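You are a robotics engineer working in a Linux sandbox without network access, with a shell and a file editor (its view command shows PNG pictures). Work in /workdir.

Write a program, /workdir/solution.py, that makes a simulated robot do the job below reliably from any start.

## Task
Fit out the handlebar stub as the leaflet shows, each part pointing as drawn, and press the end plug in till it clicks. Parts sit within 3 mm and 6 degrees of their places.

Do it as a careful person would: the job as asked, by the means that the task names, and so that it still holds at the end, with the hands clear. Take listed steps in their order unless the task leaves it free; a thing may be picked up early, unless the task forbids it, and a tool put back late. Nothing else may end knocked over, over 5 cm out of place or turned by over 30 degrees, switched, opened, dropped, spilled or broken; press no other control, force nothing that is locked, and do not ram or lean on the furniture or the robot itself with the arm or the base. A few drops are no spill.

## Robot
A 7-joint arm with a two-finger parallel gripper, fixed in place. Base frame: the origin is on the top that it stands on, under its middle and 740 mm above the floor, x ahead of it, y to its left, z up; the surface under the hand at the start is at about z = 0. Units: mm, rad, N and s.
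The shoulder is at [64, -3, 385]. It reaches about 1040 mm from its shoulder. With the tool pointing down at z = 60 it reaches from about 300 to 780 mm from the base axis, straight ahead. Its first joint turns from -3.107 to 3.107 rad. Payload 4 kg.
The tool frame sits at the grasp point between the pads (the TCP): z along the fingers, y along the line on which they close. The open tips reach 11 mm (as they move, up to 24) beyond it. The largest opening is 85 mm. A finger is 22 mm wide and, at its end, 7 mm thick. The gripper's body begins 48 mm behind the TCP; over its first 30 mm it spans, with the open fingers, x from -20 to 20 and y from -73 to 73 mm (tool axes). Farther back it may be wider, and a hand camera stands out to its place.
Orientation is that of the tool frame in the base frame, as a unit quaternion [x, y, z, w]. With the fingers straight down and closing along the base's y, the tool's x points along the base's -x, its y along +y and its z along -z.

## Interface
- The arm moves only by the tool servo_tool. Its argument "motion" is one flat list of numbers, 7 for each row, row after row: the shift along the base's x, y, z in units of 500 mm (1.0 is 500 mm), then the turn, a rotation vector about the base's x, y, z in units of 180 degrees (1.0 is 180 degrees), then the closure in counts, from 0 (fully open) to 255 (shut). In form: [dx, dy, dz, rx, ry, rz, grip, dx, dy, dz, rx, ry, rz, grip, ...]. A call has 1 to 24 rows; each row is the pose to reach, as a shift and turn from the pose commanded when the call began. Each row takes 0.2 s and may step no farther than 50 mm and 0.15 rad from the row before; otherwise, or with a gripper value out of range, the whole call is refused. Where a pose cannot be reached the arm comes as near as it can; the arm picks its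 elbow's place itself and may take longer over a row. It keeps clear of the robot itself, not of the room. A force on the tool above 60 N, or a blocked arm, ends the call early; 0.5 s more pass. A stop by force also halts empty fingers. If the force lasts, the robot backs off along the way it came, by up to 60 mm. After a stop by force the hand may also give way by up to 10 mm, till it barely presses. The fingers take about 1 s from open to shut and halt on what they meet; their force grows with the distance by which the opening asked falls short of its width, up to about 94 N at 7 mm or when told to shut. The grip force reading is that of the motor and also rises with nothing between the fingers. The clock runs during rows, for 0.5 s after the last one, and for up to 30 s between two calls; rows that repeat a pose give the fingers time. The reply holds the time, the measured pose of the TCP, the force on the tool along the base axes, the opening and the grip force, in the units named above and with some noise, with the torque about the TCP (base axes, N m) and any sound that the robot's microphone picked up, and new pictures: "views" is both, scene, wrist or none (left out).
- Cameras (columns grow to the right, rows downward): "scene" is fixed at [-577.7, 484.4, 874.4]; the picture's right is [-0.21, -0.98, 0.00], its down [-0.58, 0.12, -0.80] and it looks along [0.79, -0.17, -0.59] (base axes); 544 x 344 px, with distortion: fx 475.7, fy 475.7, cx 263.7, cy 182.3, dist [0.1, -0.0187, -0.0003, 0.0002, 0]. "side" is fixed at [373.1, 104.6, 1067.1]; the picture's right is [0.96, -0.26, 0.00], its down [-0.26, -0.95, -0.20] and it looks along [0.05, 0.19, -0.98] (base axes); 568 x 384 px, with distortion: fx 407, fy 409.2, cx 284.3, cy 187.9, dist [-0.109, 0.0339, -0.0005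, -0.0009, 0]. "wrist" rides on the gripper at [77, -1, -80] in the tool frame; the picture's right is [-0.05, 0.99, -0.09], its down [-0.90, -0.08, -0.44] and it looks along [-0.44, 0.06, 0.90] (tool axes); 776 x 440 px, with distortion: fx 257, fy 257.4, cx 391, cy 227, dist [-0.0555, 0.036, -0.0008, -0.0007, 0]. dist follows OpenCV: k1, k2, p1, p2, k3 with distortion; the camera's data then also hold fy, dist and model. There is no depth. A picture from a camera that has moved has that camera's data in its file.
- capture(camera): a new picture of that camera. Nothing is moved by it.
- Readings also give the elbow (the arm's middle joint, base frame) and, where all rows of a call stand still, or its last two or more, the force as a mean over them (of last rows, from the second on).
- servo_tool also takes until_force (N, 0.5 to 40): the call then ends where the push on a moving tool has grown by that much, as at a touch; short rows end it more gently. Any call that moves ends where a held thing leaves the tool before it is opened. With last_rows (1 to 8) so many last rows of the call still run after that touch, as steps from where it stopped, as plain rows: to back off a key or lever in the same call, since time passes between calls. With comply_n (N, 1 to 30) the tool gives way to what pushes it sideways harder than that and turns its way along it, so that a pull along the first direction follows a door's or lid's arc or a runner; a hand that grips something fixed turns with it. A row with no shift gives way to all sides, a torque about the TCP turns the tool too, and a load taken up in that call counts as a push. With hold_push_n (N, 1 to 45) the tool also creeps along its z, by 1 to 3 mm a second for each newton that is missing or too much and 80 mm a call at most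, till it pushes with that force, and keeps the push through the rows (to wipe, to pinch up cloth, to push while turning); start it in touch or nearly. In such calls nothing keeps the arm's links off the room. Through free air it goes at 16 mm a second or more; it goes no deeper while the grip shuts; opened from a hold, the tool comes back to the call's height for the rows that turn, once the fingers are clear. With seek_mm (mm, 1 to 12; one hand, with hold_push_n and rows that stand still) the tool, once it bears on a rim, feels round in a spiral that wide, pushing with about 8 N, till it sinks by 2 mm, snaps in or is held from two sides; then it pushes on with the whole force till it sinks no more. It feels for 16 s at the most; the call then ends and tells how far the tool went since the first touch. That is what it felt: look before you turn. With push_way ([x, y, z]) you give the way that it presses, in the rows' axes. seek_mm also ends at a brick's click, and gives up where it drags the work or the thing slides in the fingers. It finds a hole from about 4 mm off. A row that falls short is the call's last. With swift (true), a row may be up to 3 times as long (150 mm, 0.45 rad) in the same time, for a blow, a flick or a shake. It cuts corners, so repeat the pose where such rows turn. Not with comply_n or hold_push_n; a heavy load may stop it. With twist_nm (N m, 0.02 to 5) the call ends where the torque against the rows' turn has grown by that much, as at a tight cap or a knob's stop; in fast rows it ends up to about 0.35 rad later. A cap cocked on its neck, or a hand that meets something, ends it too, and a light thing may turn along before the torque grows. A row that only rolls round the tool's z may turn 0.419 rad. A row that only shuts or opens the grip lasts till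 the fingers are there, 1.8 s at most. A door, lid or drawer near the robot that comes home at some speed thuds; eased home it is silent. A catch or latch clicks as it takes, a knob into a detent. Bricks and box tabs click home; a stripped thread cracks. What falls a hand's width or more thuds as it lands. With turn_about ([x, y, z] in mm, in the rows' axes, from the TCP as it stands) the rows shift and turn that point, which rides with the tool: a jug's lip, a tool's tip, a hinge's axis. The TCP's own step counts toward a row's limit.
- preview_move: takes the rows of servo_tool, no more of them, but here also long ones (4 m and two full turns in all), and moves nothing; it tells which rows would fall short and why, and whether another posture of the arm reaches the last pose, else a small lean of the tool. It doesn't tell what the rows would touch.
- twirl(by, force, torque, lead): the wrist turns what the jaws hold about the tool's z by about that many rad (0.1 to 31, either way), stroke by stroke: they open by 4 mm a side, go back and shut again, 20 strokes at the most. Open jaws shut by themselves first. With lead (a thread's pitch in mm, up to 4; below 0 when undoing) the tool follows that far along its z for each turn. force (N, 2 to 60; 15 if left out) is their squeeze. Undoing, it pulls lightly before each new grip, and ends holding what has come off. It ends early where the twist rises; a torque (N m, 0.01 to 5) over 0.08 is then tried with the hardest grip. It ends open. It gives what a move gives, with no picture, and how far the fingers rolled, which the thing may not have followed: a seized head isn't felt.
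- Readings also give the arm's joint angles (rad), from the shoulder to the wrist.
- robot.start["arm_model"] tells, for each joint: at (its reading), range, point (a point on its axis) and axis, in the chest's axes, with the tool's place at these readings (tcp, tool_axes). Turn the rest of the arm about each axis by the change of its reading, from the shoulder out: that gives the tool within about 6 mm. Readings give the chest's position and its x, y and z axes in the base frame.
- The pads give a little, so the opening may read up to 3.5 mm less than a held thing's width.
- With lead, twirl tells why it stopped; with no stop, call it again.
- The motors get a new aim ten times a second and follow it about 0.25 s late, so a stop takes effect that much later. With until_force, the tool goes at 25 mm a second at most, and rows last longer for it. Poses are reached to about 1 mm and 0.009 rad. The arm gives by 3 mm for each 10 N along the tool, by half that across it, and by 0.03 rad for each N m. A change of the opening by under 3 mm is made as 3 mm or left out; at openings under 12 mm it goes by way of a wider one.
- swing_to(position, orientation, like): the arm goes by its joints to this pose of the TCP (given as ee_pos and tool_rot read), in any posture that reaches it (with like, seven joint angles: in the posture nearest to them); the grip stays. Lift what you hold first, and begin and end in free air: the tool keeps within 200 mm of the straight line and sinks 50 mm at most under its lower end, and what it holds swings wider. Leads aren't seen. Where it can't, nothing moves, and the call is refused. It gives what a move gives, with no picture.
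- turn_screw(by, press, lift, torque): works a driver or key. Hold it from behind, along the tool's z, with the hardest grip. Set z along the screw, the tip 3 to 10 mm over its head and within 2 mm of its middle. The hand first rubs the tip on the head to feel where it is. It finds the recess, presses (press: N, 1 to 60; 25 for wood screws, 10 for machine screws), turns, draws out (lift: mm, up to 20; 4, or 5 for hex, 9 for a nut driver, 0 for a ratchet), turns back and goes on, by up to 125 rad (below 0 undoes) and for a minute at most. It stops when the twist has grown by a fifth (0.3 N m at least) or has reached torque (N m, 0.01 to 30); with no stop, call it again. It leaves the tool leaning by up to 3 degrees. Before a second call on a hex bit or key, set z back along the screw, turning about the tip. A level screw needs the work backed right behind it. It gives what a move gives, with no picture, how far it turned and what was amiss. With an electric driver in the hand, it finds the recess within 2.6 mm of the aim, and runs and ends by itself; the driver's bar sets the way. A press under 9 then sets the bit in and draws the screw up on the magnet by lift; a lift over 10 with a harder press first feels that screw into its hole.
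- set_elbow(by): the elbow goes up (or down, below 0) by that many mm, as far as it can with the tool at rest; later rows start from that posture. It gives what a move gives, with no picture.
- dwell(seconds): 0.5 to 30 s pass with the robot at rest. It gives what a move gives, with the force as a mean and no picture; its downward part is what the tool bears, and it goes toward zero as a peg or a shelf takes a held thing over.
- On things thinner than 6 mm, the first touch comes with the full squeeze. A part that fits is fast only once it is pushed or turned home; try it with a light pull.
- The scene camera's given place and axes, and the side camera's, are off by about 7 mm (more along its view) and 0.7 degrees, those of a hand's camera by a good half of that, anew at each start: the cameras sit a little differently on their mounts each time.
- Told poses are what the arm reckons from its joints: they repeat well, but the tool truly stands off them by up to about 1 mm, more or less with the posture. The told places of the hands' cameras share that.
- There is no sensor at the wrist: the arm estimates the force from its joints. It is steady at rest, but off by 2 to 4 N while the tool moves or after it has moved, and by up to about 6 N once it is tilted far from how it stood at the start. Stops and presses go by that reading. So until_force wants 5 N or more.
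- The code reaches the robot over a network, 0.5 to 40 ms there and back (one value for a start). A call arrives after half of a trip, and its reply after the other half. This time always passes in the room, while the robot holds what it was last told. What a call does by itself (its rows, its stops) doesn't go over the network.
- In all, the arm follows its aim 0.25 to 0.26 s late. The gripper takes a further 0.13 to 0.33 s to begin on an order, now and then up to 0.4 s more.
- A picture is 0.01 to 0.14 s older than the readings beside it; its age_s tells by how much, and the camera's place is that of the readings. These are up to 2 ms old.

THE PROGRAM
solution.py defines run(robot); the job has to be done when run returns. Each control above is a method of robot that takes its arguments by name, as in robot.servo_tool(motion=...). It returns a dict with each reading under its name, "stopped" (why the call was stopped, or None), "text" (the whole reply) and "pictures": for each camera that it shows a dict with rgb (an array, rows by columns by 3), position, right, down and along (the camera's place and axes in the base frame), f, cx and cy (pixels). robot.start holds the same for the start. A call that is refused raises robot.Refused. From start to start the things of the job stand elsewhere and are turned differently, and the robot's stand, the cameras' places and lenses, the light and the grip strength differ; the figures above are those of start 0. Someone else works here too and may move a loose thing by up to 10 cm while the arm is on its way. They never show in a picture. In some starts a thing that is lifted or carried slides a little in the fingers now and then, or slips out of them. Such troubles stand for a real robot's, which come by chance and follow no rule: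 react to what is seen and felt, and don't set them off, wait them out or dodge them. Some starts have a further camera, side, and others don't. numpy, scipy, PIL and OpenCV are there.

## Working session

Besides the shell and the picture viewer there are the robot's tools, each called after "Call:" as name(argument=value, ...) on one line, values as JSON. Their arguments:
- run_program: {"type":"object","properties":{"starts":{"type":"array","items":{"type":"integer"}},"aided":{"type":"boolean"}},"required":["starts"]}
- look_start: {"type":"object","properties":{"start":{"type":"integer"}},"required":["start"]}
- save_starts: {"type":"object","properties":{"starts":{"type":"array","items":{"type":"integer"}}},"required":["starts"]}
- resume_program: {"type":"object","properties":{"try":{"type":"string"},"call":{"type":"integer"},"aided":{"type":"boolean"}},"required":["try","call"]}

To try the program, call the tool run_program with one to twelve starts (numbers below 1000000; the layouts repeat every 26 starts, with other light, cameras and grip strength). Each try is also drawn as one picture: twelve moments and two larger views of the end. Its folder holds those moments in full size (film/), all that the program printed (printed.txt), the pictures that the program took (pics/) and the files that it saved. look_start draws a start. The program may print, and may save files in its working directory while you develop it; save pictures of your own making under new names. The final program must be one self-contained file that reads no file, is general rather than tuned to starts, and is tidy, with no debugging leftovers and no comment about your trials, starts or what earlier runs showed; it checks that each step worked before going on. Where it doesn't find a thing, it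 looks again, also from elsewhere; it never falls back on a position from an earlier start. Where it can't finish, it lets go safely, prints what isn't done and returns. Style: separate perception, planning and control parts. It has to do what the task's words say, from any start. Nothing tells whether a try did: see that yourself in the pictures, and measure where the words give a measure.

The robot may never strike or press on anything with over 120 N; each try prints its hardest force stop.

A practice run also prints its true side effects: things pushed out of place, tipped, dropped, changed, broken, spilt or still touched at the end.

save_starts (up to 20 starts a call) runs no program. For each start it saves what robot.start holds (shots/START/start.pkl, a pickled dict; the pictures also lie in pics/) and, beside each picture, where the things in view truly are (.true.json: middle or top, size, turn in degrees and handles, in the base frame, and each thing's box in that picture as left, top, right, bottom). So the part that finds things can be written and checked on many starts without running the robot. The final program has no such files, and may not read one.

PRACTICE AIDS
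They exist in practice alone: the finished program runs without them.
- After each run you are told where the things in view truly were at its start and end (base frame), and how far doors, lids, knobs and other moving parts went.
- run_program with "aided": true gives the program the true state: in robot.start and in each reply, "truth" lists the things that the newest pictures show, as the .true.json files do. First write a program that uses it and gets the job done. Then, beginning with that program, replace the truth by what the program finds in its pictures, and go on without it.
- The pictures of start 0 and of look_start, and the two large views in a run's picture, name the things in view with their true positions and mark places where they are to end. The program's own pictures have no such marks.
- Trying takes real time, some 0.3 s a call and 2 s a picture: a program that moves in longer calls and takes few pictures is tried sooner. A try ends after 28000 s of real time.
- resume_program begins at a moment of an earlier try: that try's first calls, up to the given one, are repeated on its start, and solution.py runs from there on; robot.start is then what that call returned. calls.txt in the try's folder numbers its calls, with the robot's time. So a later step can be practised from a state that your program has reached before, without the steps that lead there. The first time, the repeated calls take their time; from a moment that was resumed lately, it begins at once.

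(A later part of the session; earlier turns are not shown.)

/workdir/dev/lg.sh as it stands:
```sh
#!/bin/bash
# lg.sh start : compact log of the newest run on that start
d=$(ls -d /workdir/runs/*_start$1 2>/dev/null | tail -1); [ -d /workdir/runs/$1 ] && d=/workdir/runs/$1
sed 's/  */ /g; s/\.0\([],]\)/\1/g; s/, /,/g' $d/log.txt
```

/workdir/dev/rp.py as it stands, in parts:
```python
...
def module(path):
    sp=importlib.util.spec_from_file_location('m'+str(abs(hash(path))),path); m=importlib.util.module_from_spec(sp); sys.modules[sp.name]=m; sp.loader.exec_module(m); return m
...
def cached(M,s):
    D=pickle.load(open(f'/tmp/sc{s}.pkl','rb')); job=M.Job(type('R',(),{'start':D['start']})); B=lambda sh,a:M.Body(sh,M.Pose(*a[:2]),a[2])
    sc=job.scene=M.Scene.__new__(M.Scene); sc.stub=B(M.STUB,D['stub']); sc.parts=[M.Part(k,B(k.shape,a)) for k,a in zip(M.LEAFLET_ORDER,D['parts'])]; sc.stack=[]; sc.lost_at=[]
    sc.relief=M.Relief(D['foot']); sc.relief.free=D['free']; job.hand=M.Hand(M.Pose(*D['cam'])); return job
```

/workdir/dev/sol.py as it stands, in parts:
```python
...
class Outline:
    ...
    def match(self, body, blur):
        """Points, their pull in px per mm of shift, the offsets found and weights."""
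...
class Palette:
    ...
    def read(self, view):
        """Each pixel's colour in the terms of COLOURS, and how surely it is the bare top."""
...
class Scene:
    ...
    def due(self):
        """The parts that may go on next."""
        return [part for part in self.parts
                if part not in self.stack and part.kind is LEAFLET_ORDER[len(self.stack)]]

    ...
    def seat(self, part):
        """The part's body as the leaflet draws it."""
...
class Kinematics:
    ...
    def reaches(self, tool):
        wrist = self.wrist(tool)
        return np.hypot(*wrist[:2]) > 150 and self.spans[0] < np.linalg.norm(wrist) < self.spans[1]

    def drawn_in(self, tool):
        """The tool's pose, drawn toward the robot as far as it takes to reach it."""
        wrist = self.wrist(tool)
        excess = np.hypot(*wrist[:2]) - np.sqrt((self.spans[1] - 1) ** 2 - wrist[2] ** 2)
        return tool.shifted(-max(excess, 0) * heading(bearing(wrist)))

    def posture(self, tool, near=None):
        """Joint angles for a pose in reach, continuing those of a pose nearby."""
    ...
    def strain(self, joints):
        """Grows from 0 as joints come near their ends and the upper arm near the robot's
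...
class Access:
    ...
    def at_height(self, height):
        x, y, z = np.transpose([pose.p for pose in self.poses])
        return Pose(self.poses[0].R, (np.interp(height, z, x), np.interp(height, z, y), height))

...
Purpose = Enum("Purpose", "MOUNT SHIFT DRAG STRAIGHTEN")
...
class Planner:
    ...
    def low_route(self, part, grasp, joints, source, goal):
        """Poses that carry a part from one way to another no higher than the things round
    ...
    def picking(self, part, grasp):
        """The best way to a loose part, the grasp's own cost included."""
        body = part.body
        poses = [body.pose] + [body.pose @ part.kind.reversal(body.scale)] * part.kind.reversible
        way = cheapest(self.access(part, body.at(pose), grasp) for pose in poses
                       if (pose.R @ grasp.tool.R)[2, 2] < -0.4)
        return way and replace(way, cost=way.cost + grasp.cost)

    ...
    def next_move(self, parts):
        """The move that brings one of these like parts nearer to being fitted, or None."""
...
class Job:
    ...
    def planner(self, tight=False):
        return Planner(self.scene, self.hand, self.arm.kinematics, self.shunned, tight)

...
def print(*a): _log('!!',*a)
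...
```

Call:
run_program(starts=[48,49,50,51], aided=true)

```text
start 48: the program ran to its end; ended at 1664 s after 643 calls; force stops 0; side effects: stub bell on the floor; picture: runs/062_start48/film.png
truly, at the start (base frame, mm): gear shifter middle [648.0, 197.0, -3.0], turned -42.0 degrees; brake lever middle [636.0, -39.0, 40.0], turned 163.0 degrees; brass bell middle [644.0, 278.0, 9.0], turned 163.0 degrees; lock ring middle [341.0, 155.0, -5.0], turned 111.0 degrees; rubber grip middle [432.0, 309.0, 36.0], turned 26.0 degrees; lock ring middle [648.0, 123.0, -5.0], turned 33.0 degrees; blue bar end middle [440.0, 94.0, 2.0], turned 122.0 degrees; end plug middle [379.0, 269.0, 2.0], turned -163.0 degrees; brass thumb nut middle [215.0, 208.0, 101.0], turned -6.0 degrees; clamping flange middle [215.0, 208.0, 88.0], turned -6.0 degrees; felt wheel middle [215.0, 208.0, 74.0], turned -6.0 degrees; worn wheel middle [215.0, 208.0, 56.0], turned -6.0 degrees; arbor shaft middle [215.0, 208.0, 53.0], turned -6.0 degrees
truly, at the end (base frame, mm): gear shifter middle [477.0, 192.0, 18.0], turned -6.0 degrees; brake lever middle [525.0, 188.0, 75.0], turned -6.0 degrees; brass bell middle [638.0, -386.0, -731.0], turned -72.0 degrees; lock ring middle [341.0, 155.0, -5.0], turned 111.0 degrees; rubber grip middle [432.0, 309.0, 36.0], turned 26.0 degrees; lock ring middle [648.0, 123.0, -5.0], turned 33.0 degrees; blue bar end middle [440.0, 94.0, 2.0], turned 122.0 degrees; end plug middle [379.0, 269.0, 2.0], turned -163.0 degrees

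start 49: the program ran to its end; ended at 1179 s after 483 calls; force stops 0; side effects: none; picture: runs/062_start49/film.png
truly, at the start (base frame, mm): gear shifter middle [636.0, 398.0, 5.0], turned -4.0 degrees; brake lever middle [514.0, 174.0, 51.0], turned -85.0 degrees; brass bell middle [464.0, 462.0, 18.0], turned -55.0 degrees; lock ring middle [382.0, 395.0, 3.0], turned -177.0 degrees; rubber grip middle [298.0, 392.0, 46.0], turned 113.0 degrees; lock ring middle [314.0, 188.0, 3.0], turned 150.0 degrees; blue bar end middle [599.0, 247.0, 10.0], turned -102.0 degrees; end plug middle [488.0, 294.0, 10.0], turned 139.0 degrees; brass thumb nut middle [141.0, 263.0, 103.0], turned 2.0 degrees; clamping flange middle [141.0, 263.0, 90.0], turned 2.0 degrees; felt wheel middle [141.0, 263.0, 78.0], turned 2.0 degrees; worn wheel middle [141.0, 263.0, 61.0], turned 2.0 degrees; arbor shaft middle [141.0, 263.0, 58.0], turned 2.0 degrees
truly, at the end (base frame, mm): gear shifter middle [401.0, 282.0, 28.0], turned 3.0 degrees; brake lever middle [451.0, 284.0, 88.0], turned 1.0 degrees; brass bell middle [430.0, 270.0, 71.0], turned 0.0 degrees; lock ring middle [430.0, 283.0, 175.0], turned -174.0 degrees; rubber grip middle [430.0, 283.0, 122.0], turned 12.0 degrees; lock ring middle [430.0, 283.0, 68.0], turned 124.0 degrees; blue bar end middle [476.0, 285.0, 192.0], turned 3.0 degrees; end plug middle [430.0, 283.0, 203.0], turned -115.0 degrees; brass thumb nut middle [141.0, 263.0, 103.0], turned 2.0 degrees; clamping flange middle [141.0, 263.0, 90.0], turned 2.0 degrees; felt wheel middle [141.0, 263.0, 78.0], turned 2.0 degrees; worn wheel middle [141.0, 263.0, 61.0], turned 2.0 degrees; handlebar leaflet middle [549.0,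 596.0, 121.0], turned 2.0 degrees

start 50: the program ran to its end; ended at 1383 s after 570 calls; force stops 0; side effects: none; picture: runs/062_start50/film.png
truly, at the start (base frame, mm): gear shifter middle [640.0, 255.0, 3.0], turned 123.0 degrees; brake lever middle [354.0, 311.0, 52.0], turned 141.0 degrees; brass bell middle [762.0, 280.0, 17.0], turned -48.0 degrees; lock ring middle [568.0, 283.0, 1.0], turned 11.0 degrees; rubber grip middle [636.0, 192.0, 47.0], turned 0.0 degrees; lock ring middle [741.0, 182.0, 1.0], turned -127.0 degrees; blue bar end middle [446.0, 329.0, 9.0], turned -107.0 degrees; end plug middle [415.0, 225.0, 8.0], turned -45.0 degrees; brass thumb nut middle [219.0, 216.0, 100.0], turned -4.0 degrees; clamping flange middle [219.0, 216.0, 88.0], turned -4.0 degrees; felt wheel middle [219.0, 215.0, 75.0], turned -4.0 degrees; worn wheel middle [219.0, 215.0, 58.0], turned -4.0 degrees; handlebar leaflet middle [592.0, 500.0, 121.0], turned -4.0 degrees; arbor shaft middle [219.0, 216.0, 55.0], turned -4.0 degrees
truly, at the end (base frame, mm): gear shifter middle [479.0, 210.0, 27.0], turned -4.0 degrees; brake lever middle [531.0, 206.0, 91.0], turned -5.0 degrees; brass bell middle [508.0, 194.0, 73.0], turned -3.0 degrees; lock ring middle [509.0, 208.0, 183.0], turned -22.0 degrees; rubber grip middle [509.0, 207.0, 126.0], turned -159.0 degrees; lock ring middle [509.0, 208.0, 70.0], turned 69.0 degrees; blue bar end middle [558.0, 205.0, 200.0], turned -3.0 degrees; end plug middle [510.0, 208.0, 213.0], turned -157.0 degrees; brass thumb nut middle [219.0, 216.0, 100.0], turned -4.0 degrees; clamping flange middle [219.0, 216.0, 88.0], turned -4.0 degrees; felt wheel middle [219.0, 215.0, 75.0], turned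 -4.0 degrees; worn wheel middle [219.0, 215.0, 58.0], turned -4.0 degrees; handlebar leaflet middle [592.0, 500.0, 121.0], turned -4.0 degrees

start 51: the program ran to its end; ended at 1224 s after 524 calls; force stops 0; side effects: none; picture: runs/062_start51/film.png
truly, at the start (base frame, mm): gear shifter middle [558.0, 367.0, 6.0], turned -151.0 degrees; brake lever middle [202.0, 390.0, 50.0], turned 147.0 degrees; brass bell middle [549.0, 245.0, 19.0], turned 57.0 degrees; lock ring middle [369.0, 387.0, 4.0], turned 76.0 degrees; rubber grip middle [316.0, 166.0, 46.0], turned 84.0 degrees; lock ring middle [414.0, 291.0, 4.0], turned -122.0 degrees; blue bar end middle [510.0, 128.0, 11.0], turned -3.0 degrees; end plug middle [269.0, 435.0, 11.0], turned -35.0 degrees; brass thumb nut middle [30.0, 263.0, 113.0], turned 2.0 degrees; clamping flange middle [30.0, 263.0, 100.0], turned 2.0 degrees; felt wheel middle [30.0, 263.0, 86.0], turned 2.0 degrees; worn wheel middle [30.0, 263.0, 67.0], turned 2.0 degrees; arbor shaft middle [30.0, 263.0, 64.0], turned 2.0 degrees; arbor leaflet middle [-100.0, 578.0, 139.0], turned 2.0 degrees; handlebar leaflet middle [456.0, 605.0, 139.0], turned 2.0 degrees; scrap tray middle [-93.0, 370.0, 12.0], turned 26.0 degrees
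truly, at the end (base frame, mm): gear shifter middle [292.0, 281.0, 28.0], turned 2.0 degrees; brake lever middle [339.0, 282.0, 85.0], turned 1.0 degrees; brass bell middle [319.0, 269.0, 69.0], turned 1.0 degrees; lock ring middle [319.0, 282.0, 67.0], turned -164.0 degrees; rubber grip middle [320.0, 282.0, 118.0], turned -101.0 degrees; lock ring middle [320.0, 282.0, 169.0], turned -121.0 degrees; blue bar end middle [364.0, 283.0, 185.0], turned 1.0 degrees; end plug middle [319.0, 282.0, 196.0], turned 56.0 degrees; brass thumb nut middle [30.0, 263.0, 113.0], turned 2.0 degrees; clamping flange middle [30.0, 263.0, 100.0], turned 2.0 degrees; felt wheel middle [30.0, 263.0, 86.0], turned 2.0 degrees; worn wheel middle [30.0, 263.0, 67.0], turned 2.0 degrees; handlebar leaflet middle [456.0, 605.0, 139.0], turned 2.0 degrees
```

```bash
cd /workdir && python dev/sm.py 061_ 062_
```

```text
061_start44 shifter:20, thud, !slipped out, shifter:20, !slid in, bell DRAG 15, !things aren't where, lever:-10, bell:30, ring:45, !slipped out, ring:45, grip:tip, ring:0, end:15, plug:5, snap, !All parts are, MB 499 cpu 117 | shifter -0.0/0.9(0.7)/0.61 lever 0.1/-0.7(0.1)/0.56 bell 0.1/2.6(0.5)/0.61 ring 0.1/0.0/0.75 grip 0.0/0.0/0.75 end 0.7/0.2/0.66 plug 0.6/-0.0/0.61
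061_start45 shifter DRAG 0, shifter:25, lever:20, bell DRAG 10, bell:45, ring:45, grip:tip, STRAIGHTEN, bell:30, ring:0, end:0, plug:0, snap, !All parts are, MB 496 cpu 119 | shifter 0.0/-0.8(0.3)/0.57 lever 0.1/2.1(-0.8)/0.60 bell 0.1/-0.7(0.3)/0.64 ring 0.1/-0.0/0.70 grip 0.0/-0.0/0.76 end 0.8/-0.4(-0.4)/0.72 plug 0.1/0.0/0.74
061_start46 shifter DRAG 0, shifter:25, seek, lever:-10, bell:30, ring:45, grip:tip, ring:0, end:0, plug:0, snap, !All parts are, MB 500 cpu 98 | shifter 0.0/0.0(0.3)/0.59 lever 0.1/-0.7(-0.4)/0.61 bell 0.1/-1.0(-0.7)/0.56 ring 0.2/0.0/0.74 grip 0.0/-0.0/0.71 end 0.8/0.5(-0.2)/0.60 plug 0.5/0.0/0.80
061_start47 shifter DRAG 0, shifter:25, seek, lever DRAG -15, lever:5, bell DRAG 0, bell:30, ring:45, !slid in, !slid in, !slid in, !slid in, !slid in, !slid in, ring:45, !things aren't where, ring:45, !slid in, !the arm didn't, !isn't in, !slid in, ring:45, grip:tip, ring:-15, end:0, plug:0, snap, !All parts are, MB 534 cpu 193 | shifter 0.0/0.1(0.6)/0.57 lever 0.1/-1.5(-1.0)/0.57 bell 0.0/-1.5(1.1)/0.61 ring 0.1/-0.0/0.71 grip 0.0/-0.0/0.67 end 0.8/-0.0(0.5)/0.68 plug 1.5/0.0/0.72
062_start48 shifter:25, lever:-10, bell:40, !slipped out, bell DRAG tip, !the fingers didn't, bell>tip, !things aren't where, bell>tip, thud, !slipped out, thud, none, none, none, NOPLAN, bell>tip, !things aren't where, none, none, none, none, none, none, none, !wasn't found., none, none, none, none, none, none, none, !wasn't found., none, none, none, none, none, none, none, !wasn't found., !too many tries, !the bell isn't, MB 641 cpu 238 | shifter -0.1/0.1(0.7)/0.54 lever -0.1/-0.4(0.2)/0.63
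062_start49 shifter:25, plug DRAG 5, lever:-10, !slipped out, lever:-10, bell>-50, bell:30, STRAIGHTEN, bell:30, ring:45, grip:tip, ring:0, end:0, plug:0, snap, !All parts are, MB 509 cpu 124 | shifter 0.1/0.8(-0.0)/0.56 lever 0.1/-0.9(0.3)/0.53 bell 0.0/-1.8(0.4)/0.55 ring 0.1/-0.0/0.73 grip 0.0/0.0/0.69 end 0.4/0.3(-0.5)/0.65 plug 0.5/0.0/0.76
062_start50 plug DRAG 0, shifter>-5, shifter:25, seek, lever:-10, bell:-15, ring:45, grip:tip, ring:0, end:-15, plug:0, !things aren't where, plug:0, !things aren't where, plug:25, thud, !slipped out, plug>tip, plug>tip, !slid in, plug:0, snap, !All parts are, MB 559 cpu 143 | shifter 0.0/-0.1(0.4)/0.49 lever 0.1/-1.2(0.3)/0.53 bell 0.0/0.5(-0.1)/0.64 ring 0.1/-0.0/0.73 grip 0.0/0.0/0.72 end 0.9/0.8(0.3)/0.72 plug 0.4/-0.0/0.75
062_start51 shifter DRAG 0, shifter:25, lever:-5, bell:30, !things aren't where, bell:30, ring:45, grip:tip, seek, !didn't go, !stuck on, grip:tip, seek, !didn't go, seek, !slipped out, ring:25, end:0, seek, plug:0, !isn't in, plug:0, snap, !All parts are, MB 506 cpu 121 | shifter 0.2/0.2(-0.1)/0.49 lever 0.1/-0.6(0.1)/0.43 bell 0.0/-1.3(-0.6)/0.56 ring 0.1/-0.0/0.54 grip 0.0/0.0/0.65 end 0.5/-0.4(0.3)/0.59 plug 1.0/0.0/0.70
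```

```bash
cd /workdir; dev/lg.sh 48 | awk '/PLAN bell/{f=1} f{print; n++} n>260{exit}' | grep -v "swing\|1r \[0,0,0\]\|follow stub" | cut -c1-200 | head -110
```

```text
PLAN bell stub [((0,0,6),40,105,0) open 46 n2 c0.84 at [641,266,-10] tilt 0] [((0,0,6),40,105,0) open 37 n2 c0.80 at [504,189,44] tilt 0] 2.8s
 #108 266s servo 3r [0,0,0] -> [640.8,257.5,281.3] F [1,-2,-1] w 46.1 0.2 
 #109 268s servo 3r [0,0,-64.6] -> [640.6,258.3,216.4] F [-0,1,-2] w 46.1 0.1 
 follow top bell d [-0.1,0.6,0] rot [0,-0,-0.4] sup 0.60>0.68 | err [1.7,0,-0.1] yaw -0.6 tilt 0/0
 #111 270s servo 5r [-0.2,0.6,-100] -> [640.6,259.1,116.8] F [-0,-1,-2] w 46.1 0.0 
 follow top bell d [0.1,-0.1,0.3] rot [0,-0,-0.1] sup 0.66>0.68 | err [1.8,-0.1,0.2] yaw -0.7 tilt 0/0
 #113 275s servo 16r [0.1,-0.1,-59.7] 10 -> [640.6,258.9,57.4] F [1,-2,-1] w 46.1 0.1 
 follow top bell d [-0,-0.2,0.2] rot [0,-0,0] sup 0.71>0.72 | err [1.7,-0.4,0.4] yaw -0.7 tilt 0/0
 #115 279s servo 10r [-0,-0.2,-39.8] 10 -> [641.1,258.6,17.5] F [0,-2,-3] w 46.1 0.0 
 follow top bell d [-0,-0.3,0.2] rot [0,-0,0] sup 0.68>0.73 | err [1.7,-0.6,0.7] yaw -0.7 tilt 0/0
 #117 282s servo 3r [0,0,0] -> [641.1,258.6,17.3] F [-0,-2,-2] w 27.6 29.4 
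 #118 283s servo 3r [0,0,0] -> [641.1,258.6,17.3] F [-0,-2,-2] w 27.6 37.2 
 route (28,[139,169,245,245,245,245,245,245,245,245,245]) 0.0s
 #119 285s servo 24r [-17.5,-8.1,178.5] -> [640.5,258.2,117.1] F [-0,1,-2] w 16.8 0.0 stopped in row 9: the held thing left the tool; the commanded pose is now the measured one 
!! Step 3,bell: it slipped out of the fingers.
 forget bell
 #120 287s servo 3r [0,0,0] -> [640.4,258.2,116.7] F [-1,2,-2] w 46.1 0.0 
 #121 290s servo 12r [-0.1,0,165.1] -> [640.4,258.3,282.4] F [0,1,-1] w 46.1 0.2 
 #122 292s servo 3r [0,0,0] -> [640.4,258.3,282.4] F [0,1,-1] w 85.2 0.2 
 #136 327s servo 3r [0,0,0] -> [535.8,115.8,303.5] F [0,-0,-1] w 85.2 0.1 
 locate bell [801.2,265.3,8] yaw 118.7 up [-0.84,-0.33,-0.42] 0.59 3.0s | err [2.2,3,3.3] yaw -0.3 tilt 115/115
PLAN bell DRAG [[-4,-31,22] w33 lean -5 open 51 n3 c0.00 at [801,265,8] tilt 115] [[-4,-31,22] w33 lean -5 open 51 n3 c0.00 at [801,205,8] tilt 115] 6.4s
 #154 382s servo 3r [0,0,0] -> [737.9,236,291.2] F [-0,0,1] w 50.4 0.1 
 #155 384s servo 4r [9.4,3.2,-64.7] -> [747.3,239.4,227.1] F [-1,-0,0] w 50.4 0.1 
 follow lying bell d [-0.6,-0.2,-0.1] rot [-0.3,0.1,0.5] sup 0.43>0.46 | err [1.7,2.7,3.4] yaw 0.6 tilt 115/115
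 #157 386s servo 5r [14.2,4.6,-99.9] -> [760.7,243.6,126] F [-1,0,0] w 50.4 0.1 
 follow lying bell d [-0.1,-0.3,0.1] rot [0.1,-0.1,0.3] sup 0.41>0.44 | err [1.6,2.3,3.4] yaw 0.7 tilt 115/115
 #159 391s servo 17r [5.8,1.5,-60] 10 -> [766.8,245.5,66.5] F [-2,-0,-0] w 50.4 0.0 
 follow lying bell d [-0.2,-0.2,-0] rot [0.7,0.6,-0.1] sup 0.41>0.45 | err [1.4,2.3,3.4] yaw 0.9 tilt 115/115
 #161 395s servo 11r [-0,-0.3,-39.9] 10 -> [766.5,244.8,25.9] F [-1,-1,-0] w 50.4 0.1 
 follow lying bell d [-0,-0,0.3] rot [0.3,-0.6,0.2] sup 0.34>0.37 | err [1.4,2.2,3.4] yaw 0.2 tilt 116/115
 #163 398s servo 3r [0,0,0] -> [766.6,244.8,26.4] F [-2,-0,1] w 38.9 37.6 
 #164 399s servo 3r [0,0,0] -> [766.6,244.8,26.4] F [-2,-0,1] w 38.9 37.9 
 #165 401s servo 3r [0,0,0] -> [766.5,244.8,26.4] F [-2,-0,0] w 49.9 0.0 
 forget bell
!! Step 3,bell: the fingers didn't get hold of it.
 #166 405s servo 19r [-32,-10.8,264.6] -> [734.7,234.1,291.1] F [0,-1,-0] w 49.9 0.1 
 #167 407s servo 3r [0,0,0] -> [734.6,234.2,290.7] F [-0,-0,0] w 85.2 0.1 
 locate bell [791.3,288,7] yaw -104.5 up [-1,-0.01,0.07] 0.55 0.8s | err [1.2,2.5,-0.4] yaw -26.5 tilt 86/68
PLAN bell SHIFT [[-3,-12,13] w53 lean 30 open 71 n3 c-0.41 at [791,288,7] tilt 86] [[-3,-12,13] w53 lean -56 open 71 n2 c0.00 at [582,-35,-9] tilt 0] 10.4s
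 #182 451s servo 3r [0,0,0] -> [767.4,267.5,286.1] F [-0,0,-3] w 70.1 0.0 
 #183 452s servo 3r [3,0.5,-63.2] -> [770.5,268.5,223.6] F [0,-1,-1] w 70.1 0.0 
 follow lying bell d [0.3,-0.7,-0.2] rot [-0,0.2,-0.1] sup 0.28>0.30 | err [1.5,1.8,-0.5] yaw -29.8 tilt 86/68
 #185 455s servo 5r [5.1,0.1,-100.1] -> [776.1,268.1,123.2] F [0,-2,-2] w 70.1 0.1 
 follow lying bell d [1.3,-2.3,0.2] rot [-1.5,-1.1,-3.9] sup 0.29>0.35 | err [2.1,1.1,-0.3] yaw -16.8 tilt 85/68
 #187 461s servo 21r [1.7,-0.6,-59.6] 10 -> [776.9,268.1,63.5] F [-1,-1,-1] w 70.1 0.0 
 follow lying bell d [0.4,-1.5,-0.9] rot [-7.3,-3.2,-1.8] sup 0.29>0.40 | err [2.1,0.8,-0.7] yaw -0.6 tilt 78/68
!! Step 3,bell: things aren't where they were.
 #189 466s servo 16r [-10.1,-1.3,223.2] -> [767.2,266.3,286.2] F [-0,-1,-2] w 70.1 0.1 
PLAN bell SHIFT [[-2,-12,15] w53 lean 25 open 71 n3 c-0.67 at [793,283,6] tilt 78] [[-2,-12,15] w53 lean -53 open 71 n2 c0.00 at [582,-35,-10] tilt 0] 9.6s
 #191 477s servo 3r [0,0,0] -> [770.4,265.2,286.7] F [-0,-0,-2] w 70.1 0.1 
 #192 479s servo 3r [2.2,0.4,-63.7] -> [772.6,264.8,223.4] F [-0,-1,-0] w 70.1 0.1 
 follow lying bell d [0.4,-0.1,-0.1] rot [-1.3,-0.4,-1.3] sup 0.40>0.42 | err [2.3,1.3,-0.7] yaw -1.3 tilt 77/68
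 #194 481s servo 5r [3.4,1.4,-99.9] -> [775.6,266.6,123.1] F [1,-0,-1] w 70.1 0.1 
 follow lying bell d [-0.1,-0.3,-0.8] rot [-4.7,-0.9,0.4] sup 0.45>0.55 | err [2.3,1.1,-0.8] yaw -0.7 tilt 73/68
 #196 487s servo 22r [1.2,1.3,-59.8] 10 -> [777.1,268.2,63.1] F [0,-1,1] w 70.1 0.0 
 follow lying bell d [0,0.2,-0.7] rot [-3.2,-0.8,0.4] sup 0.55>0.62 | err [2.3,1.5,-1.1] yaw 0.0 tilt 70/68
 #198 492s servo 14r [-0.2,1.1,-40.2] 10 -> [776.6,269.1,22.8] F [-0,0,1] w 70.1 0.0 
 follow lying bell d [-0,0.1,-0.3] rot [-1.1,-0.5,0.1] sup 0.59>0.63 | err [2.3,1.7,-1.3] yaw 0.8 tilt 69/68
 #200 495s servo 3r [0,0,0] -> [776.9,269,23.4] F [-0,-0,0] w 52.8 37.5 
 #201 496s servo 3r [0,0,0] -> [776.9,269,23.4] F [-0,-0,0] w 52.8 37.2 
 set_down [[-2,-12,15] w53 lean -53 open 71 n2 c0.00 at [582,-35,-10] tilt 0]
 route None 0.0s
 #202 501s servo 19r [-10.1,-2.5,263.6] -> [766.6,266.4,286.4] F [-0,-1,-3] w 52.8 36.9 
 follow hand bell d [0.1,0.2,0.1] rot [-0,0,0] sup 0.58>0.62 | err [-0.1,0,-0.2] yaw -0.2 tilt 1/2
 #207 512s servo 9r [-0,0.2,-213.9] -> [568.5,-45.6,132.1] F [-1,1,0] w 42.0 0.0 thud,thud stopped in row 7: the held thing left the tool; the commanded pose is now the measured one 
!! Step 3,bell: it slipped out of the fingers.
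 forget bell
 #208 514s servo 3r [0,0,0] -> [568.4,-45.3,131.7] F [-2,0,-0] w 70.1 0.1 thud 
 #209 517s servo 10r [-0.1,0.3,146.4] -> [568,-45,279.3] F [1,0,0] w 70.1 0.2 
 #210 518s servo 3r [0,0,0] -> [567.9,-45.1,278.1] F [-0,0,-1] w 84.7 0.0 
 #222 548s servo 3r [0,0,0] -> [535.6,115.4,303] F [-0,0,0] w 84.7 0.1 
 locate bell None None 2.9s 
 #237 587s servo 3r [0,0,0] -> [527.4,-100.5,320.3] F [0,0,-0] w 84.7 0.0 
 locate bell None None 10.0s 
 #260 643s servo 3r [0,0,0] -> [408.2,61.2,335] F [0,1,0] w 84.7 0.1 
 locate bell None None 4.6s 
 #276 687s servo 3r [0,0,0] -> [699.9,128.3,320.3] F [-1,0,0] w 84.7 0.1 
 locate bell [812,-237.8,4.9] yaw 149.0 up [-0.99,-0.09,0.09] 0.45 2.7s | err [154.6,156.3,739.3] yaw -139.0 tilt 85/68
PLAN NONE 11.3s
PLAN bell SHIFT [[-18,-1,7] w11 lean -50 open 20 n2 c4.45 at [812,-238,5] tilt 85] [[-18,-1,7] w11 lean -52 open 20 n3 c0.50 at [576,-75,3] tilt 35] 9.9s
 #292 754s servo 3r [0,0,0] -> [804,-229.9,297.4] F [-0,1,4] w 19.7 0.1 
 #293 755s servo 4r [0,0,-64.4] -> [804.2,-229.4,233.3] F [-0,0,2] w 19.7 0.0 
 follow lying bell LOST d [0,0,0] rot [0,0,0] sup 0.04>0.04 | err [154.6,156.3,739.3] yaw -139.0 tilt 85/68
 forget bell
!! Step 3,bell: things aren't where they were.
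 #295 758s servo 5r [-0.2,0.1,64.4] -> [803.8,-229.4,297.3] F [0,0,2] w 19.7 0.1 
 #296 760s servo 3r [0,0,0] -> [803.9,-229.5,297.3] F [0,0,2] w 84.7 0.2 
 #297 761s servo 3r [0,0,0] -> [803.9,-229.5,297.3] F [0,0,2] w 84.7 0.1 
 locate bell None None 9.3s 
 #320 814s servo 3r [0,0,0] -> [408.3,61.3,335.2] F [-1,-0,0] w 84.7 0.1 
```

```bash
cd /workdir && dev/lg.sh 45 | grep -B6 -A2 "passed its limit" | cut -c1-200
```

```text
 #411 1005s servo 19r [0,0,-18] 8 -> [484.6,262.1,253.4] F [-1,-1,3] w 0.0 41.0 touch 
 #412 1006s servo 11r [0.4,-0,-9.7] 8 -> [484.6,262.2,253.4] F [-0,-1,3] w 0.0 41.1 touch 
 #413 1009s servo 8r [0,0,0] 25 -> [485,262.5,252.9] F [-7,-5,25] w 0.0 45.0 
 #414 1011s servo 8r [0,0,0] 45 -> [485.1,262.4,251.1] F [-13,-9,45] w 0.0 44.5 
 #415 1012s servo 2r [0,0,-1.5] -> [485.1,262.4,251.1] F [-14,-9,48] w 0.0 44.9 
 #416 1013s servo 2r [0,0,-1.5] -> [485.1,262.4,251] F [-14,-9,50] w 0.0 44.9 
 #417 1013s servo 2r [0,0,-1.5] -> [484.6,262.4,247.5] F [-2,-2,6] w 0.0 44.5 snap stopped in row 2: the force on the tool passed its limit at 74 N (the readings are from after the stop); the commande
 #418 1015s servo 4r [0,0,51.8] -> [485.2,262.4,298] F [-2,-1,0] w 0.0 40.7 
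 #419 1017s servo 3r [0,0,0] -> [485.2,262.4,298] F [-2,-1,0] w 85.1 0.0 
```

View /workdir/runs/062_start48/film.png

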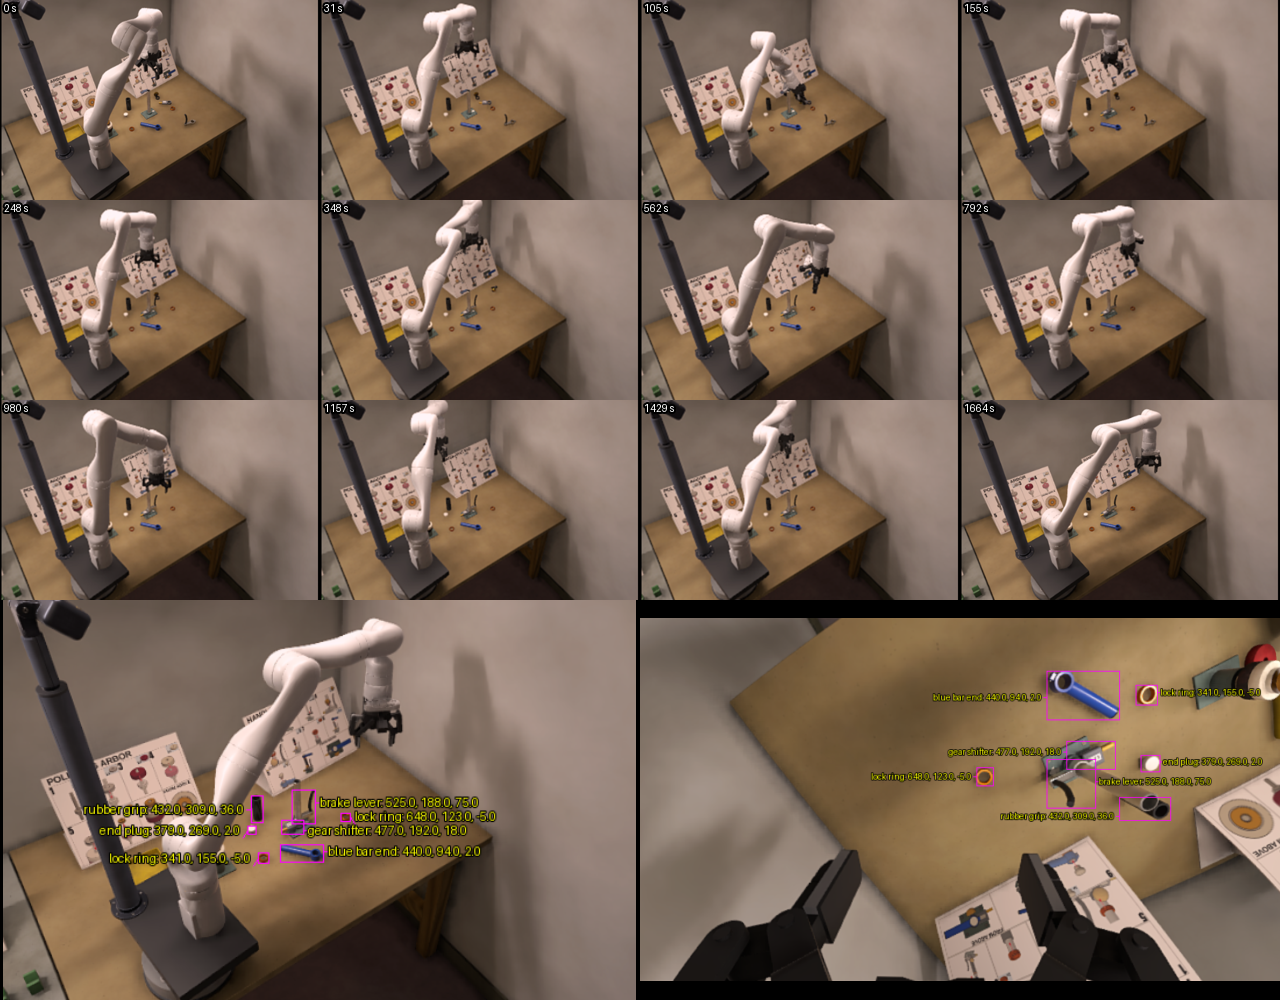

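```bash
cd /workdir && cat src/e_relief.py; cat dev/rp.py
```

```text
class Relief:
    """A height map round the stub. Room is free where the bare top was seen through it."""

    PITCH, LAYER, SLOPE = 6, 10, 3

    def __init__(self, stub_foot):
        span = np.arange(-540, 541, self.PITCH)
        self.cells = lattice(span, span, np.arange(0, 300, self.LAYER)) + stub_foot
        self.places = self.cells[:, :, 0]
        self.free = np.zeros(self.cells.shape[:3], bool)
        self.nearby = np.linalg.norm(self.places - stub_foot, axis=2) < 430

    def carve(self, view, palette):
        bare = ndimage.binary_opening((palette.read(view)[1] > 0.5) & ~view.mask([]), iterations=2)
        patches = ndimage.label(bare)[0]
        bare &= np.bincount(patches.ravel())[patches] > 2500
        unknown = ~self.free[:, :, 0]
        self.free[unknown] |= sample(np.float32(bare), view.project(self.cells[unknown])) > 0.9

    def index(self, points):
        steps = np.rint((points[..., :2] - self.places[0, 0, :2]) / self.PITCH).astype(int)
        return tuple(np.moveaxis(np.clip(steps, 0, len(self.places) - 1), -1, 0))

    def depth_in(self, region):
        return ndimage.distance_transform_edt(region, self.PITCH)

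    @property
    def top(self):
        """Where the top is, with the small things that stand on it."""
        return self.depth_in(self.depth_in(~self.free[:, :, 0]) < 75) > 75

    def heights(self, bodies):
        """How high all but the given bodies may rise. Large things nearby slope away
        like the leaflet; farther off they may be walls."""
        clear = ndimage.minimum_filter1d(self.free, 5, origin=-2, mode="nearest")
        heights = np.where(clear.any(2), clear.argmax(2) * self.LAYER, 600.0) * ~self.free[:, :, 0]
        ramp = 12 + self.SLOPE * self.depth_in(~self.top)
        heights = np.where(~self.top & self.nearby, np.minimum(heights, ramp), heights)
        others = np.ones(heights.shape, bool)
        for body in bodies:
            others[self.index(body.skin)] = False
        heights[self.depth_in(others) < 13] = 0
        heights *= ndimage.binary_opening(heights > 0, np.ones((4, 4)))
        return np.where(heights > 0, heights + self.places[0, 0, 2], -np.inf)
"""offline replay of a recorded try"""
import sys,glob,pickle,importlib.util; sys.path.insert(0,'/workdir/dev')
import numpy as np, cv2
from u import mont,show
def rundir(r):
    return sorted(glob.glob(f'/workdir/runs/*_start{r}'))[-1] if str(r).isdigit() else '/workdir/runs/'+r
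def module(path):
    sp=importlib.util.spec_from_file_location('m'+str(abs(hash(path))),path); m=importlib.util.module_from_spec(sp); sys.modules[sp.name]=m; sp.loader.exec_module(m); return m
def full(r):
    r=dict(r); r['pictures']={k:dict(p,rgb=cv2.imdecode(p['rgb'],1)) for k,p in r['pictures'].items()}; return r
class End(BaseException): pass
class Replay:
    class Refused(Exception): pass
    def __init__(s,rec,upto): s.rec=rec; s.i=0; s.upto=upto; s.start=full(rec[0][2])
    def __getattr__(s,name):
        def f(**k):
            s.i+=1
            if s.i>s.upto or s.i>=len(s.rec): raise End
            n,kk,r=s.rec[s.i]; assert n==name,(s.i,n,name)
            if isinstance(r,str): raise s.Refused(r)
            return full(r)
        return f
def replay(r,upto=1e9,new=False):
    d=rundir(r); M=module('/workdir/dev/sol.py' if new else d+'/solution.py'); rec=pickle.load(open(d+'/rec.pkl','rb'))
    job=M.Job(M._Proxy(Replay(rec,upto)))
    try: job.run()
    except End: pass
    return M,job
def cached(M,s):
    D=pickle.load(open(f'/tmp/sc{s}.pkl','rb')); job=M.Job(type('R',(),{'start':D['start']})); B=lambda sh,a:M.Body(sh,M.Pose(*a[:2]),a[2])
    sc=job.scene=M.Scene.__new__(M.Scene); sc.stub=B(M.STUB,D['stub']); sc.parts=[M.Part(k,B(k.shape,a)) for k,a in zip(M.LEAFLET_ORDER,D['parts'])]; sc.stack=[]; sc.lost_at=[]
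    sc.relief=M.Relief(D['foot']); sc.relief.free=D['free']; job.hand=M.Hand(M.Pose(*D['cam'])); return job
```

```bash
cd /workdir && for d in runs/05[789]_* runs/06*; do echo -n "$(basename $d):$(grep -c 'route None' $d/log.txt)/$(grep -c ' route ' $d/log.txt) "; done; echo; for d in runs/05[789]_* runs/06*; do grep -h "^PLAN\|route None" $d/log.txt | grep -B1 "route None" | grep PLAN | cut -c1-170 | sed "s/^/$(basename $d) /"; done | tr -d ' ' | head -40
```

```text
057_start29:2/16 057_start30:0/9 057_start32:2/8 057_start33:0/10 058_start28:1/10 058_start32:2/8 058_start34:1/8 058_start35:2/9 059_start36:1/13 059_start37:0/10 059_start38:3/19 059_start39:1/8 060_start40:1/8 060_start41:3/12 060_start42:0/8 060_start43:1/8 061_start44:2/10 061_start45:1/8 061_start46:1/8 061_start47:1/10 062_start48:2/4 062_start49:0/10 062_start50:2/12 062_start51:0/10 
057_start29PLANlockringstub[((0,0,5),45,0,0)open52n2c0.90at[408.0,148.0,-6.0]tilt0][((0,0,5),45,0,0)open43n2c0.20at[453.0,263.0,62.0]tilt0]10.9s
057_start29PLANrubbergripSHIFT[[4.0,-0.0,53.0]w33lean20open51n2c0.28at[210.0,193.0,10.0]tilt90][[4.0,-0.0,53.0]w33lean-70open51n2c0.10at[699.0,191.0,
057_start32PLANgearshifterstub[((-34,0,7),25,180,0)open51n2c0.50at[506.0,65.0,-7.0]tilt0][((-34,0,7),25,180,0)open42n2c0.20at[463.0,189.0,17.0]tilt
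057_start32PLANlockringstub[((0,0,5),45,0,0)open52n2c0.90at[708.0,30.0,-7.0]tilt0][((0,0,5),45,0,0)open43n2c0.20at[463.0,189.0,61.0]tilt0]11.2s
058_start28PLANlockringstub[((0,0,5),45,0,0)open51n2c0.90at[672.0,105.0,-9.0]tilt0][((0,0,5),45,0,0)open42n2c0.20at[401.0,304.0,57.0]tilt0]8.9s
058_start32PLANgearshifterstub[((-34,0,7),25,180,0)open51n2c0.50at[506.0,64.0,-7.0]tilt0][((-34,0,7),25,180,0)open42n2c0.20at[463.0,189.0,17.0]tilt
058_start32PLANlockringstub[((0,0,5),45,0,0)open52n2c0.90at[708.0,30.0,-7.0]tilt0][((0,0,5),45,0,0)open43n2c0.20at[463.0,189.0,61.0]tilt0]9.7s
058_start34PLANlockringstub[((0,0,5),45,0,0)open50n2c0.90at[410.0,79.0,-2.0]tilt0][((0,0,5),45,0,0)open41n2c0.20at[468.0,271.0,63.0]tilt0]8.9s
058_start35PLANgearshifterstub[((-34,0,7),25,180,0)open47n2c0.50at[682.0,-14.0,-8.0]tilt0][((-34,0,7),25,180,0)open38n2c0.20at[492.0,183.0,12.0]til
058_start35PLANbellstub[((0,0,6),45,90,0)open46n2c2.07at[581.0,84.0,-8.0]tilt0][((0,0,6),45,90,0)open37n2c0.20at[492.0,183.0,39.0]tilt0]2.8s
059_start36PLANbellSHIFT[[0.0,-24.0,21.0]w35lean0open53n2c2.14at[593.0,391.0,35.0]tilt87][[0.0,-24.0,21.0]w35lean-57open53n2c0.00at[529.0,109.0,7.0]
059_start38PLANgearshifterstub[((-34,0,7),25,180,0)open51n3c0.50at[643.0,615.0,-8.0]tilt0][((-34,0,7),25,180,0)open42n2c0.56at[410.0,493.0,16.0]til
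059_start38PLANendplugSHIFT[[-0.0,-0.0,-3.0]w30lean10open48n2c5.59at[467.0,277.0,1.0]tilt180][[-0.0,-0.0,-3.0]w30lean-65open48n3c0.43at[482.0,283.0,
059_start38PLANendplugSHIFT[[3.0,0.0,7.0]w30lean15open48n2c0.33at[485.0,237.0,7.0]tilt70][[3.0,0.0,7.0]w30lean-55open48n2c0.00at[482.0,283.0,8.0]ti
059_start39PLANrubbergripstub[[-9.0,8.0,104.0]w6lean45open15n2c0.20at[32.0,465.0,-4.0]tilt0][[-9.0,8.0,104.0]w6lean45open15n2c1.30at[202.0,558.0,114
060_start40PLANgearshifterstub[((-34,0,7),25,180,0)open47n2c0.50at[733.0,237.0,-9.0]tilt0][((-34,0,7),25,180,0)open38n2c0.20at[455.0,220.0,12.0]til
060_start41PLANgearshifterstub[((-34,0,7),25,180,0)open48n2c0.91at[766.0,-268.0,-8.0]tilt0][((-34,0,7),25,180,0)open39n2c0.20at[479.0,-128.0,13.0]t
060_start41PLANgearshifterstub[((-34,0,7),25,180,0)open48n2c0.50at[814.0,-220.0,-8.0]tilt0][((-34,0,7),25,180,0)open39n2c0.20at[479.0,-128.0,13.0]t
060_start41PLANbarendSHIFT[[-1.0,17.0,12.0]w23lean10open41n2c0.04at[345.0,-51.0,8.0]tilt90][[-1.0,17.0,12.0]w23lean60open32n3c0.50at[376.0,-351.0,4.
060_start43PLANbellstub[((0,-25,21.4),30,270,0)open50n2c1.80at[555.0,108.0,-7.0]tilt0][((0,-25,21.4),30,270,0)open41n2c0.20at[519.0,257.0,41.0]tilt
061_start44PLANgearshifterstub[((-42,0,7),20,180,0)open48n2c2.09at[453.0,153.0,-11.0]tilt0][((-42,0,7),20,180,0)open39n2c0.46at[458.0,247.0,10.0]ti
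061_start44PLANgearshifterstub[((-42,0,7),20,180,0)open48n2c1.60at[441.0,197.0,-11.0]tilt0][((-42,0,7),20,180,0)open39n2c0.46at[458.0,247.0,10.0]ti
061_start45PLANgearshifterstub[((-34,0,7),25,180,0)open51n2c0.50at[413.0,402.0,-6.0]tilt0][((-34,0,7),25,180,0)open42n2c0.20at[485.0,262.0,18.0]til
061_start46PLANgearshifterstub[((-34,0,7),25,180,0)open48n2c0.50at[697.0,-339.0,-5.0]tilt0][((-34,0,7),25,180,0)open39n2c0.20at[486.0,-99.0,16.0]ti
061_start47PLANlockringstub[((0,0,5),45,0,0)open52n2c0.90at[633.0,422.0,-5.0]tilt0][((0,0,5),45,0,0)open43n2c0.60at[404.0,532.0,79.0]tilt0]8.9s
062_start48PLANgearshifterstub[((-34,0,7),25,180,0)open47n2c0.50at[668.0,179.0,-10.0]tilt0][((-34,0,7),25,180,0)open38n2c0.20at[504.0,189.0,11.0]ti
062_start48PLANbellSHIFT[[-2.0,-12.0,15.0]w53lean25open71n3c-0.67at[793.0,283.0,6.0]tilt78][[-2.0,-12.0,15.0]w53lean-53open71n2c0.00at[582.0,-35.0,-1
062_start50PLANgearshifterstub[((-34,0,7),25,180,0)open51n2c0.50at[593.0,12.0,-5.0]tilt0][((-34,0,7),25,180,0)open42n2c0.20at[509.0,207.0,18.0]tilt
062_start50PLANendplugSHIFT[[-2.0,-2.0,-4.0]w30lean15open48n2c5.67at[301.0,181.0,3.0]tilt179][[-2.0,-2.0,-4.0]w30lean-59open48n2c0.00at[570.0,-3.0,1
```

```bash
cd /workdir/dev && cat > t60.py <<'E'
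"""drops: height at loss and distance rolled"""
import sys,glob,pickle,re,numpy as np
rows=[]
for d in sorted(glob.glob('/workdir/runs/0[4-9]*')):
    try: L=open(d+'/log.txt').read().split('\n')
    except: continue
    kind=None
    for i,l in enumerate(L):
        m=re.match(r'PLAN (.*?) (stub|SHIFT|DRAG)',l)
        if m: kind,purpose=m[1],m[2]
        if 'slipped out' in l:
            p=[x for x in L[:i] if x.strip().startswith('#')][-1]
            pos=np.array(eval(re.search(r'-> (\[.*?\])',p)[1]))
            nxt=[x for x in L[i:i+400] if x.strip().startswith('locate '+kind) and 'None' not in x][:1]
            q=np.array(eval(re.search(r'(\[.*?\])',nxt[0])[1])) if nxt else None
            rows.append((kind,purpose,round(pos[2]),None if q is None else round(np.hypot(*(q-pos)[:2])),'swing' in p,d[-11:]))
from collections import defaultdict
D=defaultdict(list)
for r in rows: D[r[0]].append(f"{r[2]}{'s' if r[4] else ''}{'' if r[1]=='stub' else '*'}:{r[3]}")
for k,v in D.items(): print(k,' '.join(sorted(set(v),key=lambda s:int(re.match(r'-?\d+',s)[0]))))
E
python t60.py
```

```text
brake lever 155:62 156:42 157:27 157:32 162:68 165:47 166:37 206:80 209*:111 226:61 237:36 381s:506
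rubber grip 30*:35 62*:66 80*:18 116*:109 164:1 171:13 173:16 190:1 190:19 205*:None 211:21 223:17 241:140 271:None 279:None 292:None 312:None 317:308 324:None 333s*:87 336s:200 336s:320 336s*:253 339:1 340s:269 342s:4 349s:3 352s:205 356:None 364s:7 366:None 375:158 380s*:172 381s:212 384s:240
gear shifter 260:64 303s:102 313s:185 315s:53 329s:32 337s:282
bar end 83:4 109:40 119:25 130:17 164:64 196:58 250:87 287s:67 290s:88
bell 76:2 80:4 87*:2 96:109 97:67 117:161 132*:310 149*:95
lock ring 78:1 91:4 102:50 130:10 138:2 149:1 251:27 254:90 261:83 325s:61
end plug 74*:56 108:20 144:49 190*:145 277*:44 293:203
```

```bash
cd /workdir/dev && cat t59.py; ls /tmp/sc*.pkl | wc -l; cat > t61.py <<'E'
"""why low routes fail"""
import sys; from rp import *
M=module('/workdir/dev/sol.py')
for s in map(int,sys.argv[1:]):
    job=cached(M,s%26); sc=job.scene; K=job.arm.kinematics
    for step in range(4):
        P=job.planner(); mv=P.next_move(sc.due)
        if mv and mv.purpose is M.Purpose.MOUNT:
            j=K.posture(mv.picking.poses[0],K.posture(mv.picking.poses[-1]))
            r=P.low_route(mv.part,mv.picking.grasp,j,mv.picking,mv.placing)
            if r is None:
                line=K.line(j,*(w.at_height(w.poses[0].p[2]+50) for w in (mv.picking,mv.placing)))
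                print(s,mv.part.kind.name,'start',j.round(2),'end',K.posture(line[-1]).round(2),len(line))
                jj=j
                for i,p in enumerate(line):
                    q=K.drawn_in(p); jj=K.posture(q,jj)
                    if i%(len(line)//7)==0: print('   ',p.p.round(),round(np.hypot(*(q.p-p.p)[:2])),K.reaches(q),jj.round(2),round(K.strain(jj),2))
        part=sc.due[0]; sc.stack.append(part); part.body=sc.seat(part)
E
python t61.py 32 28 34 35 40 45 2>&1 | cut -c1-130
```

```text
"""cache surveyed jobs per layout"""
from rp import *
seen={}
for d in sorted(glob.glob('/workdir/runs/0[3-9]*')):
    if glob.glob(d+'/rec.pkl') and 'SURVEY = ((150, 160, 345), (120, 15, 300)' in open(d+'/solution.py').read() and glob.glob(d+'/log.txt'): seen[int(d.split('start')[1])%26]=d
k,n=map(int,sys.argv[1:3])
for s,d in sorted(seen.items())[k::n]:
    if glob.glob(f'/tmp/sc{s}.pkl'): continue
    M=module('/workdir/dev/sol.py'); rec=pickle.load(open(d+'/rec.pkl','rb'))[:60]
    job=M.Job(M._Proxy(Replay(rec,60))); job.survey(); sc=job.scene
    P=lambda b:(b.pose.R,b.pose.p,b.scale); v=job.arm; v=M.View(v.reading['pictures']['wrist'],v.mount); c=job.arm.pose.inverse()@v.pose
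    pickle.dump(dict(start=dict(rec[0][2],pictures={}),stub=P(sc.stub),parts=[P(p.body) for p in sc.parts],foot=sc.relief.places[90,90],free=sc.relief.free,cam=(c.R,c.p)),open(f'/tmp/sc{s}.pkl','wb'))
23
32 gear shifter start [-0.03  1.2   0.    1.24 -0.21  1.11 -0.33] end [ 0.73  0.77  0.    2.31 -0.95 -0.4  -3.02] 41
    [541.  45.  70.] 0 True [-0.03  1.1   0.    1.26 -0.21  1.18 -0.35] 0.0
    [526.  64.  73.] 0 True [ 0.01  1.01  0.    1.45 -0.22  0.98 -0.68] 0.0
    [512.  82.  76.] 0 True [ 0.07  0.92  0.    1.63 -0.23  0.78 -1.04] 0.0
    [497. 101.  79.] 0 True [ 0.14  0.85  0.    1.79 -0.24  0.57 -1.44] 0.0
    [482. 119.  82.] 0 True [ 0.22  0.8   0.    1.94 -0.22  0.37 -1.89] 0.0
    [467. 138.  85.] 0 True [ 0.32  0.76  0.    2.07 -0.03  0.17 -2.53] 0.0
    [452. 156.  88.] 0 True [ 0.44  0.74  0.    2.18  1.63  0.09 -4.65] 0.64
    [437. 175.  91.] 0 True [ 0.58  0.75  0.    2.26  2.19  0.24 -5.69] 1.59
    [423. 193.  94.] 0 True [ 0.73  0.77  0.    2.31  2.19  0.4  -6.16] 6.91
32 lock ring start [-0.19  1.18  0.    1.74 -2.24  0.63 -0.25] end [0.77 1.09 0.   1.26 0.47 1.45 0.47] 48
    [700.  25.  69.] 0 True [-0.19  1.07  0.    1.79 -2.16  0.59 -0.34] 0.0
    [670.  47.  77.] 0 True [-0.07  0.97  0.    1.9  -2.44  0.45  0.33] 0.0
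    [640.  69.  86.] 0 True [ 0.09  0.89  0.    1.95 -2.93  0.27  1.22] 0.46
    [610.  91.  95.] 0 True [ 0.26  0.84  0.    1.93 -4.4   0.19  3.18] 0.0
    [580. 113. 103.] 0 True [ 0.42  0.84  0.    1.83 -5.28  0.44  4.66] 5.16
    [549. 135. 112.] 0 True [ 0.55  0.89  0.    1.68 -5.55  0.75  5.53] 5.69
    [519. 157. 121.] 0 True [ 0.64  0.96  0.    1.52 -5.68  1.04  6.14] 6.87
    [489. 179. 129.] 0 True [ 0.72  1.03  0.    1.37 -5.76  1.28  6.54] 7.68
28 lock ring start [-0.02  1.17  0.    1.88 -2.55  0.71 -0.07] end [1.1  1.08 0.   1.32 0.55 1.38 0.52] 55
    [664. 101.  66.] 0 True [-0.02  1.05  0.    1.93 -2.5   0.65 -0.14] 0.0
    [630. 129.  75.] 0 True [ 0.14  0.97  0.    2.05 -2.87  0.59  0.6 ] 0.33
    [595. 156.  84.] 0 True [ 0.34  0.91  0.    2.09 -3.35  0.5   1.46] 1.29
    [561. 183.  92.] 0 True [ 0.54  0.86  0.    2.07 -4.04  0.43  2.67] 2.68
    [526. 211. 101.] 0 True [ 0.72  0.86  0.    1.96 -4.8   0.51  4.13] 4.19
    [491. 238. 110.] 0 True [ 0.86  0.89  0.    1.81 -5.27  0.72  5.3 ] 5.19
    [457. 265. 118.] 0 True [ 0.97  0.95  0.    1.64 -5.51  0.97  6.09] 6.77
    [422. 293. 127.] 0 True [ 1.05  1.02  0.    1.45 -5.66  1.21  6.58] 7.75
40 gear shifter start [0.55 1.26 0.   1.05 0.61 0.74 1.53] end [ 0.74  0.78  0.    2.31 -0.78 -0.4  -3.06] 67
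    [704. 257.  68.] 0 True [0.55 1.17 0.   1.08 0.58 0.79 1.58] 0.0
    [665. 252.  71.] 0 True [0.57 1.08 0.   1.3  0.65 0.66 0.75] 0.0
    [626. 247.  74.] 0 True [ 0.58  1.01  0.    1.5   0.75  0.53 -0.15] 0.0
    [588. 241.  77.] 0 True [ 0.6   0.94  0.    1.67  0.91  0.43 -1.13] 0.0
    [549. 236.  80.] 0 True [ 0.63  0.89  0.    1.83  1.15  0.35 -2.21] 0.0
    [510. 231.  82.] 0 True [ 0.65  0.84  0.    1.98  1.52  0.3  -3.42] 1.43
    [472. 226.  85.] 0 True [ 0.69  0.81  0.    2.13  1.94  0.31 -4.68] 3.94
    [433. 220.  88.] 0 True [ 0.73  0.79  0.    2.26  2.28  0.37 -5.84] 6.28
```

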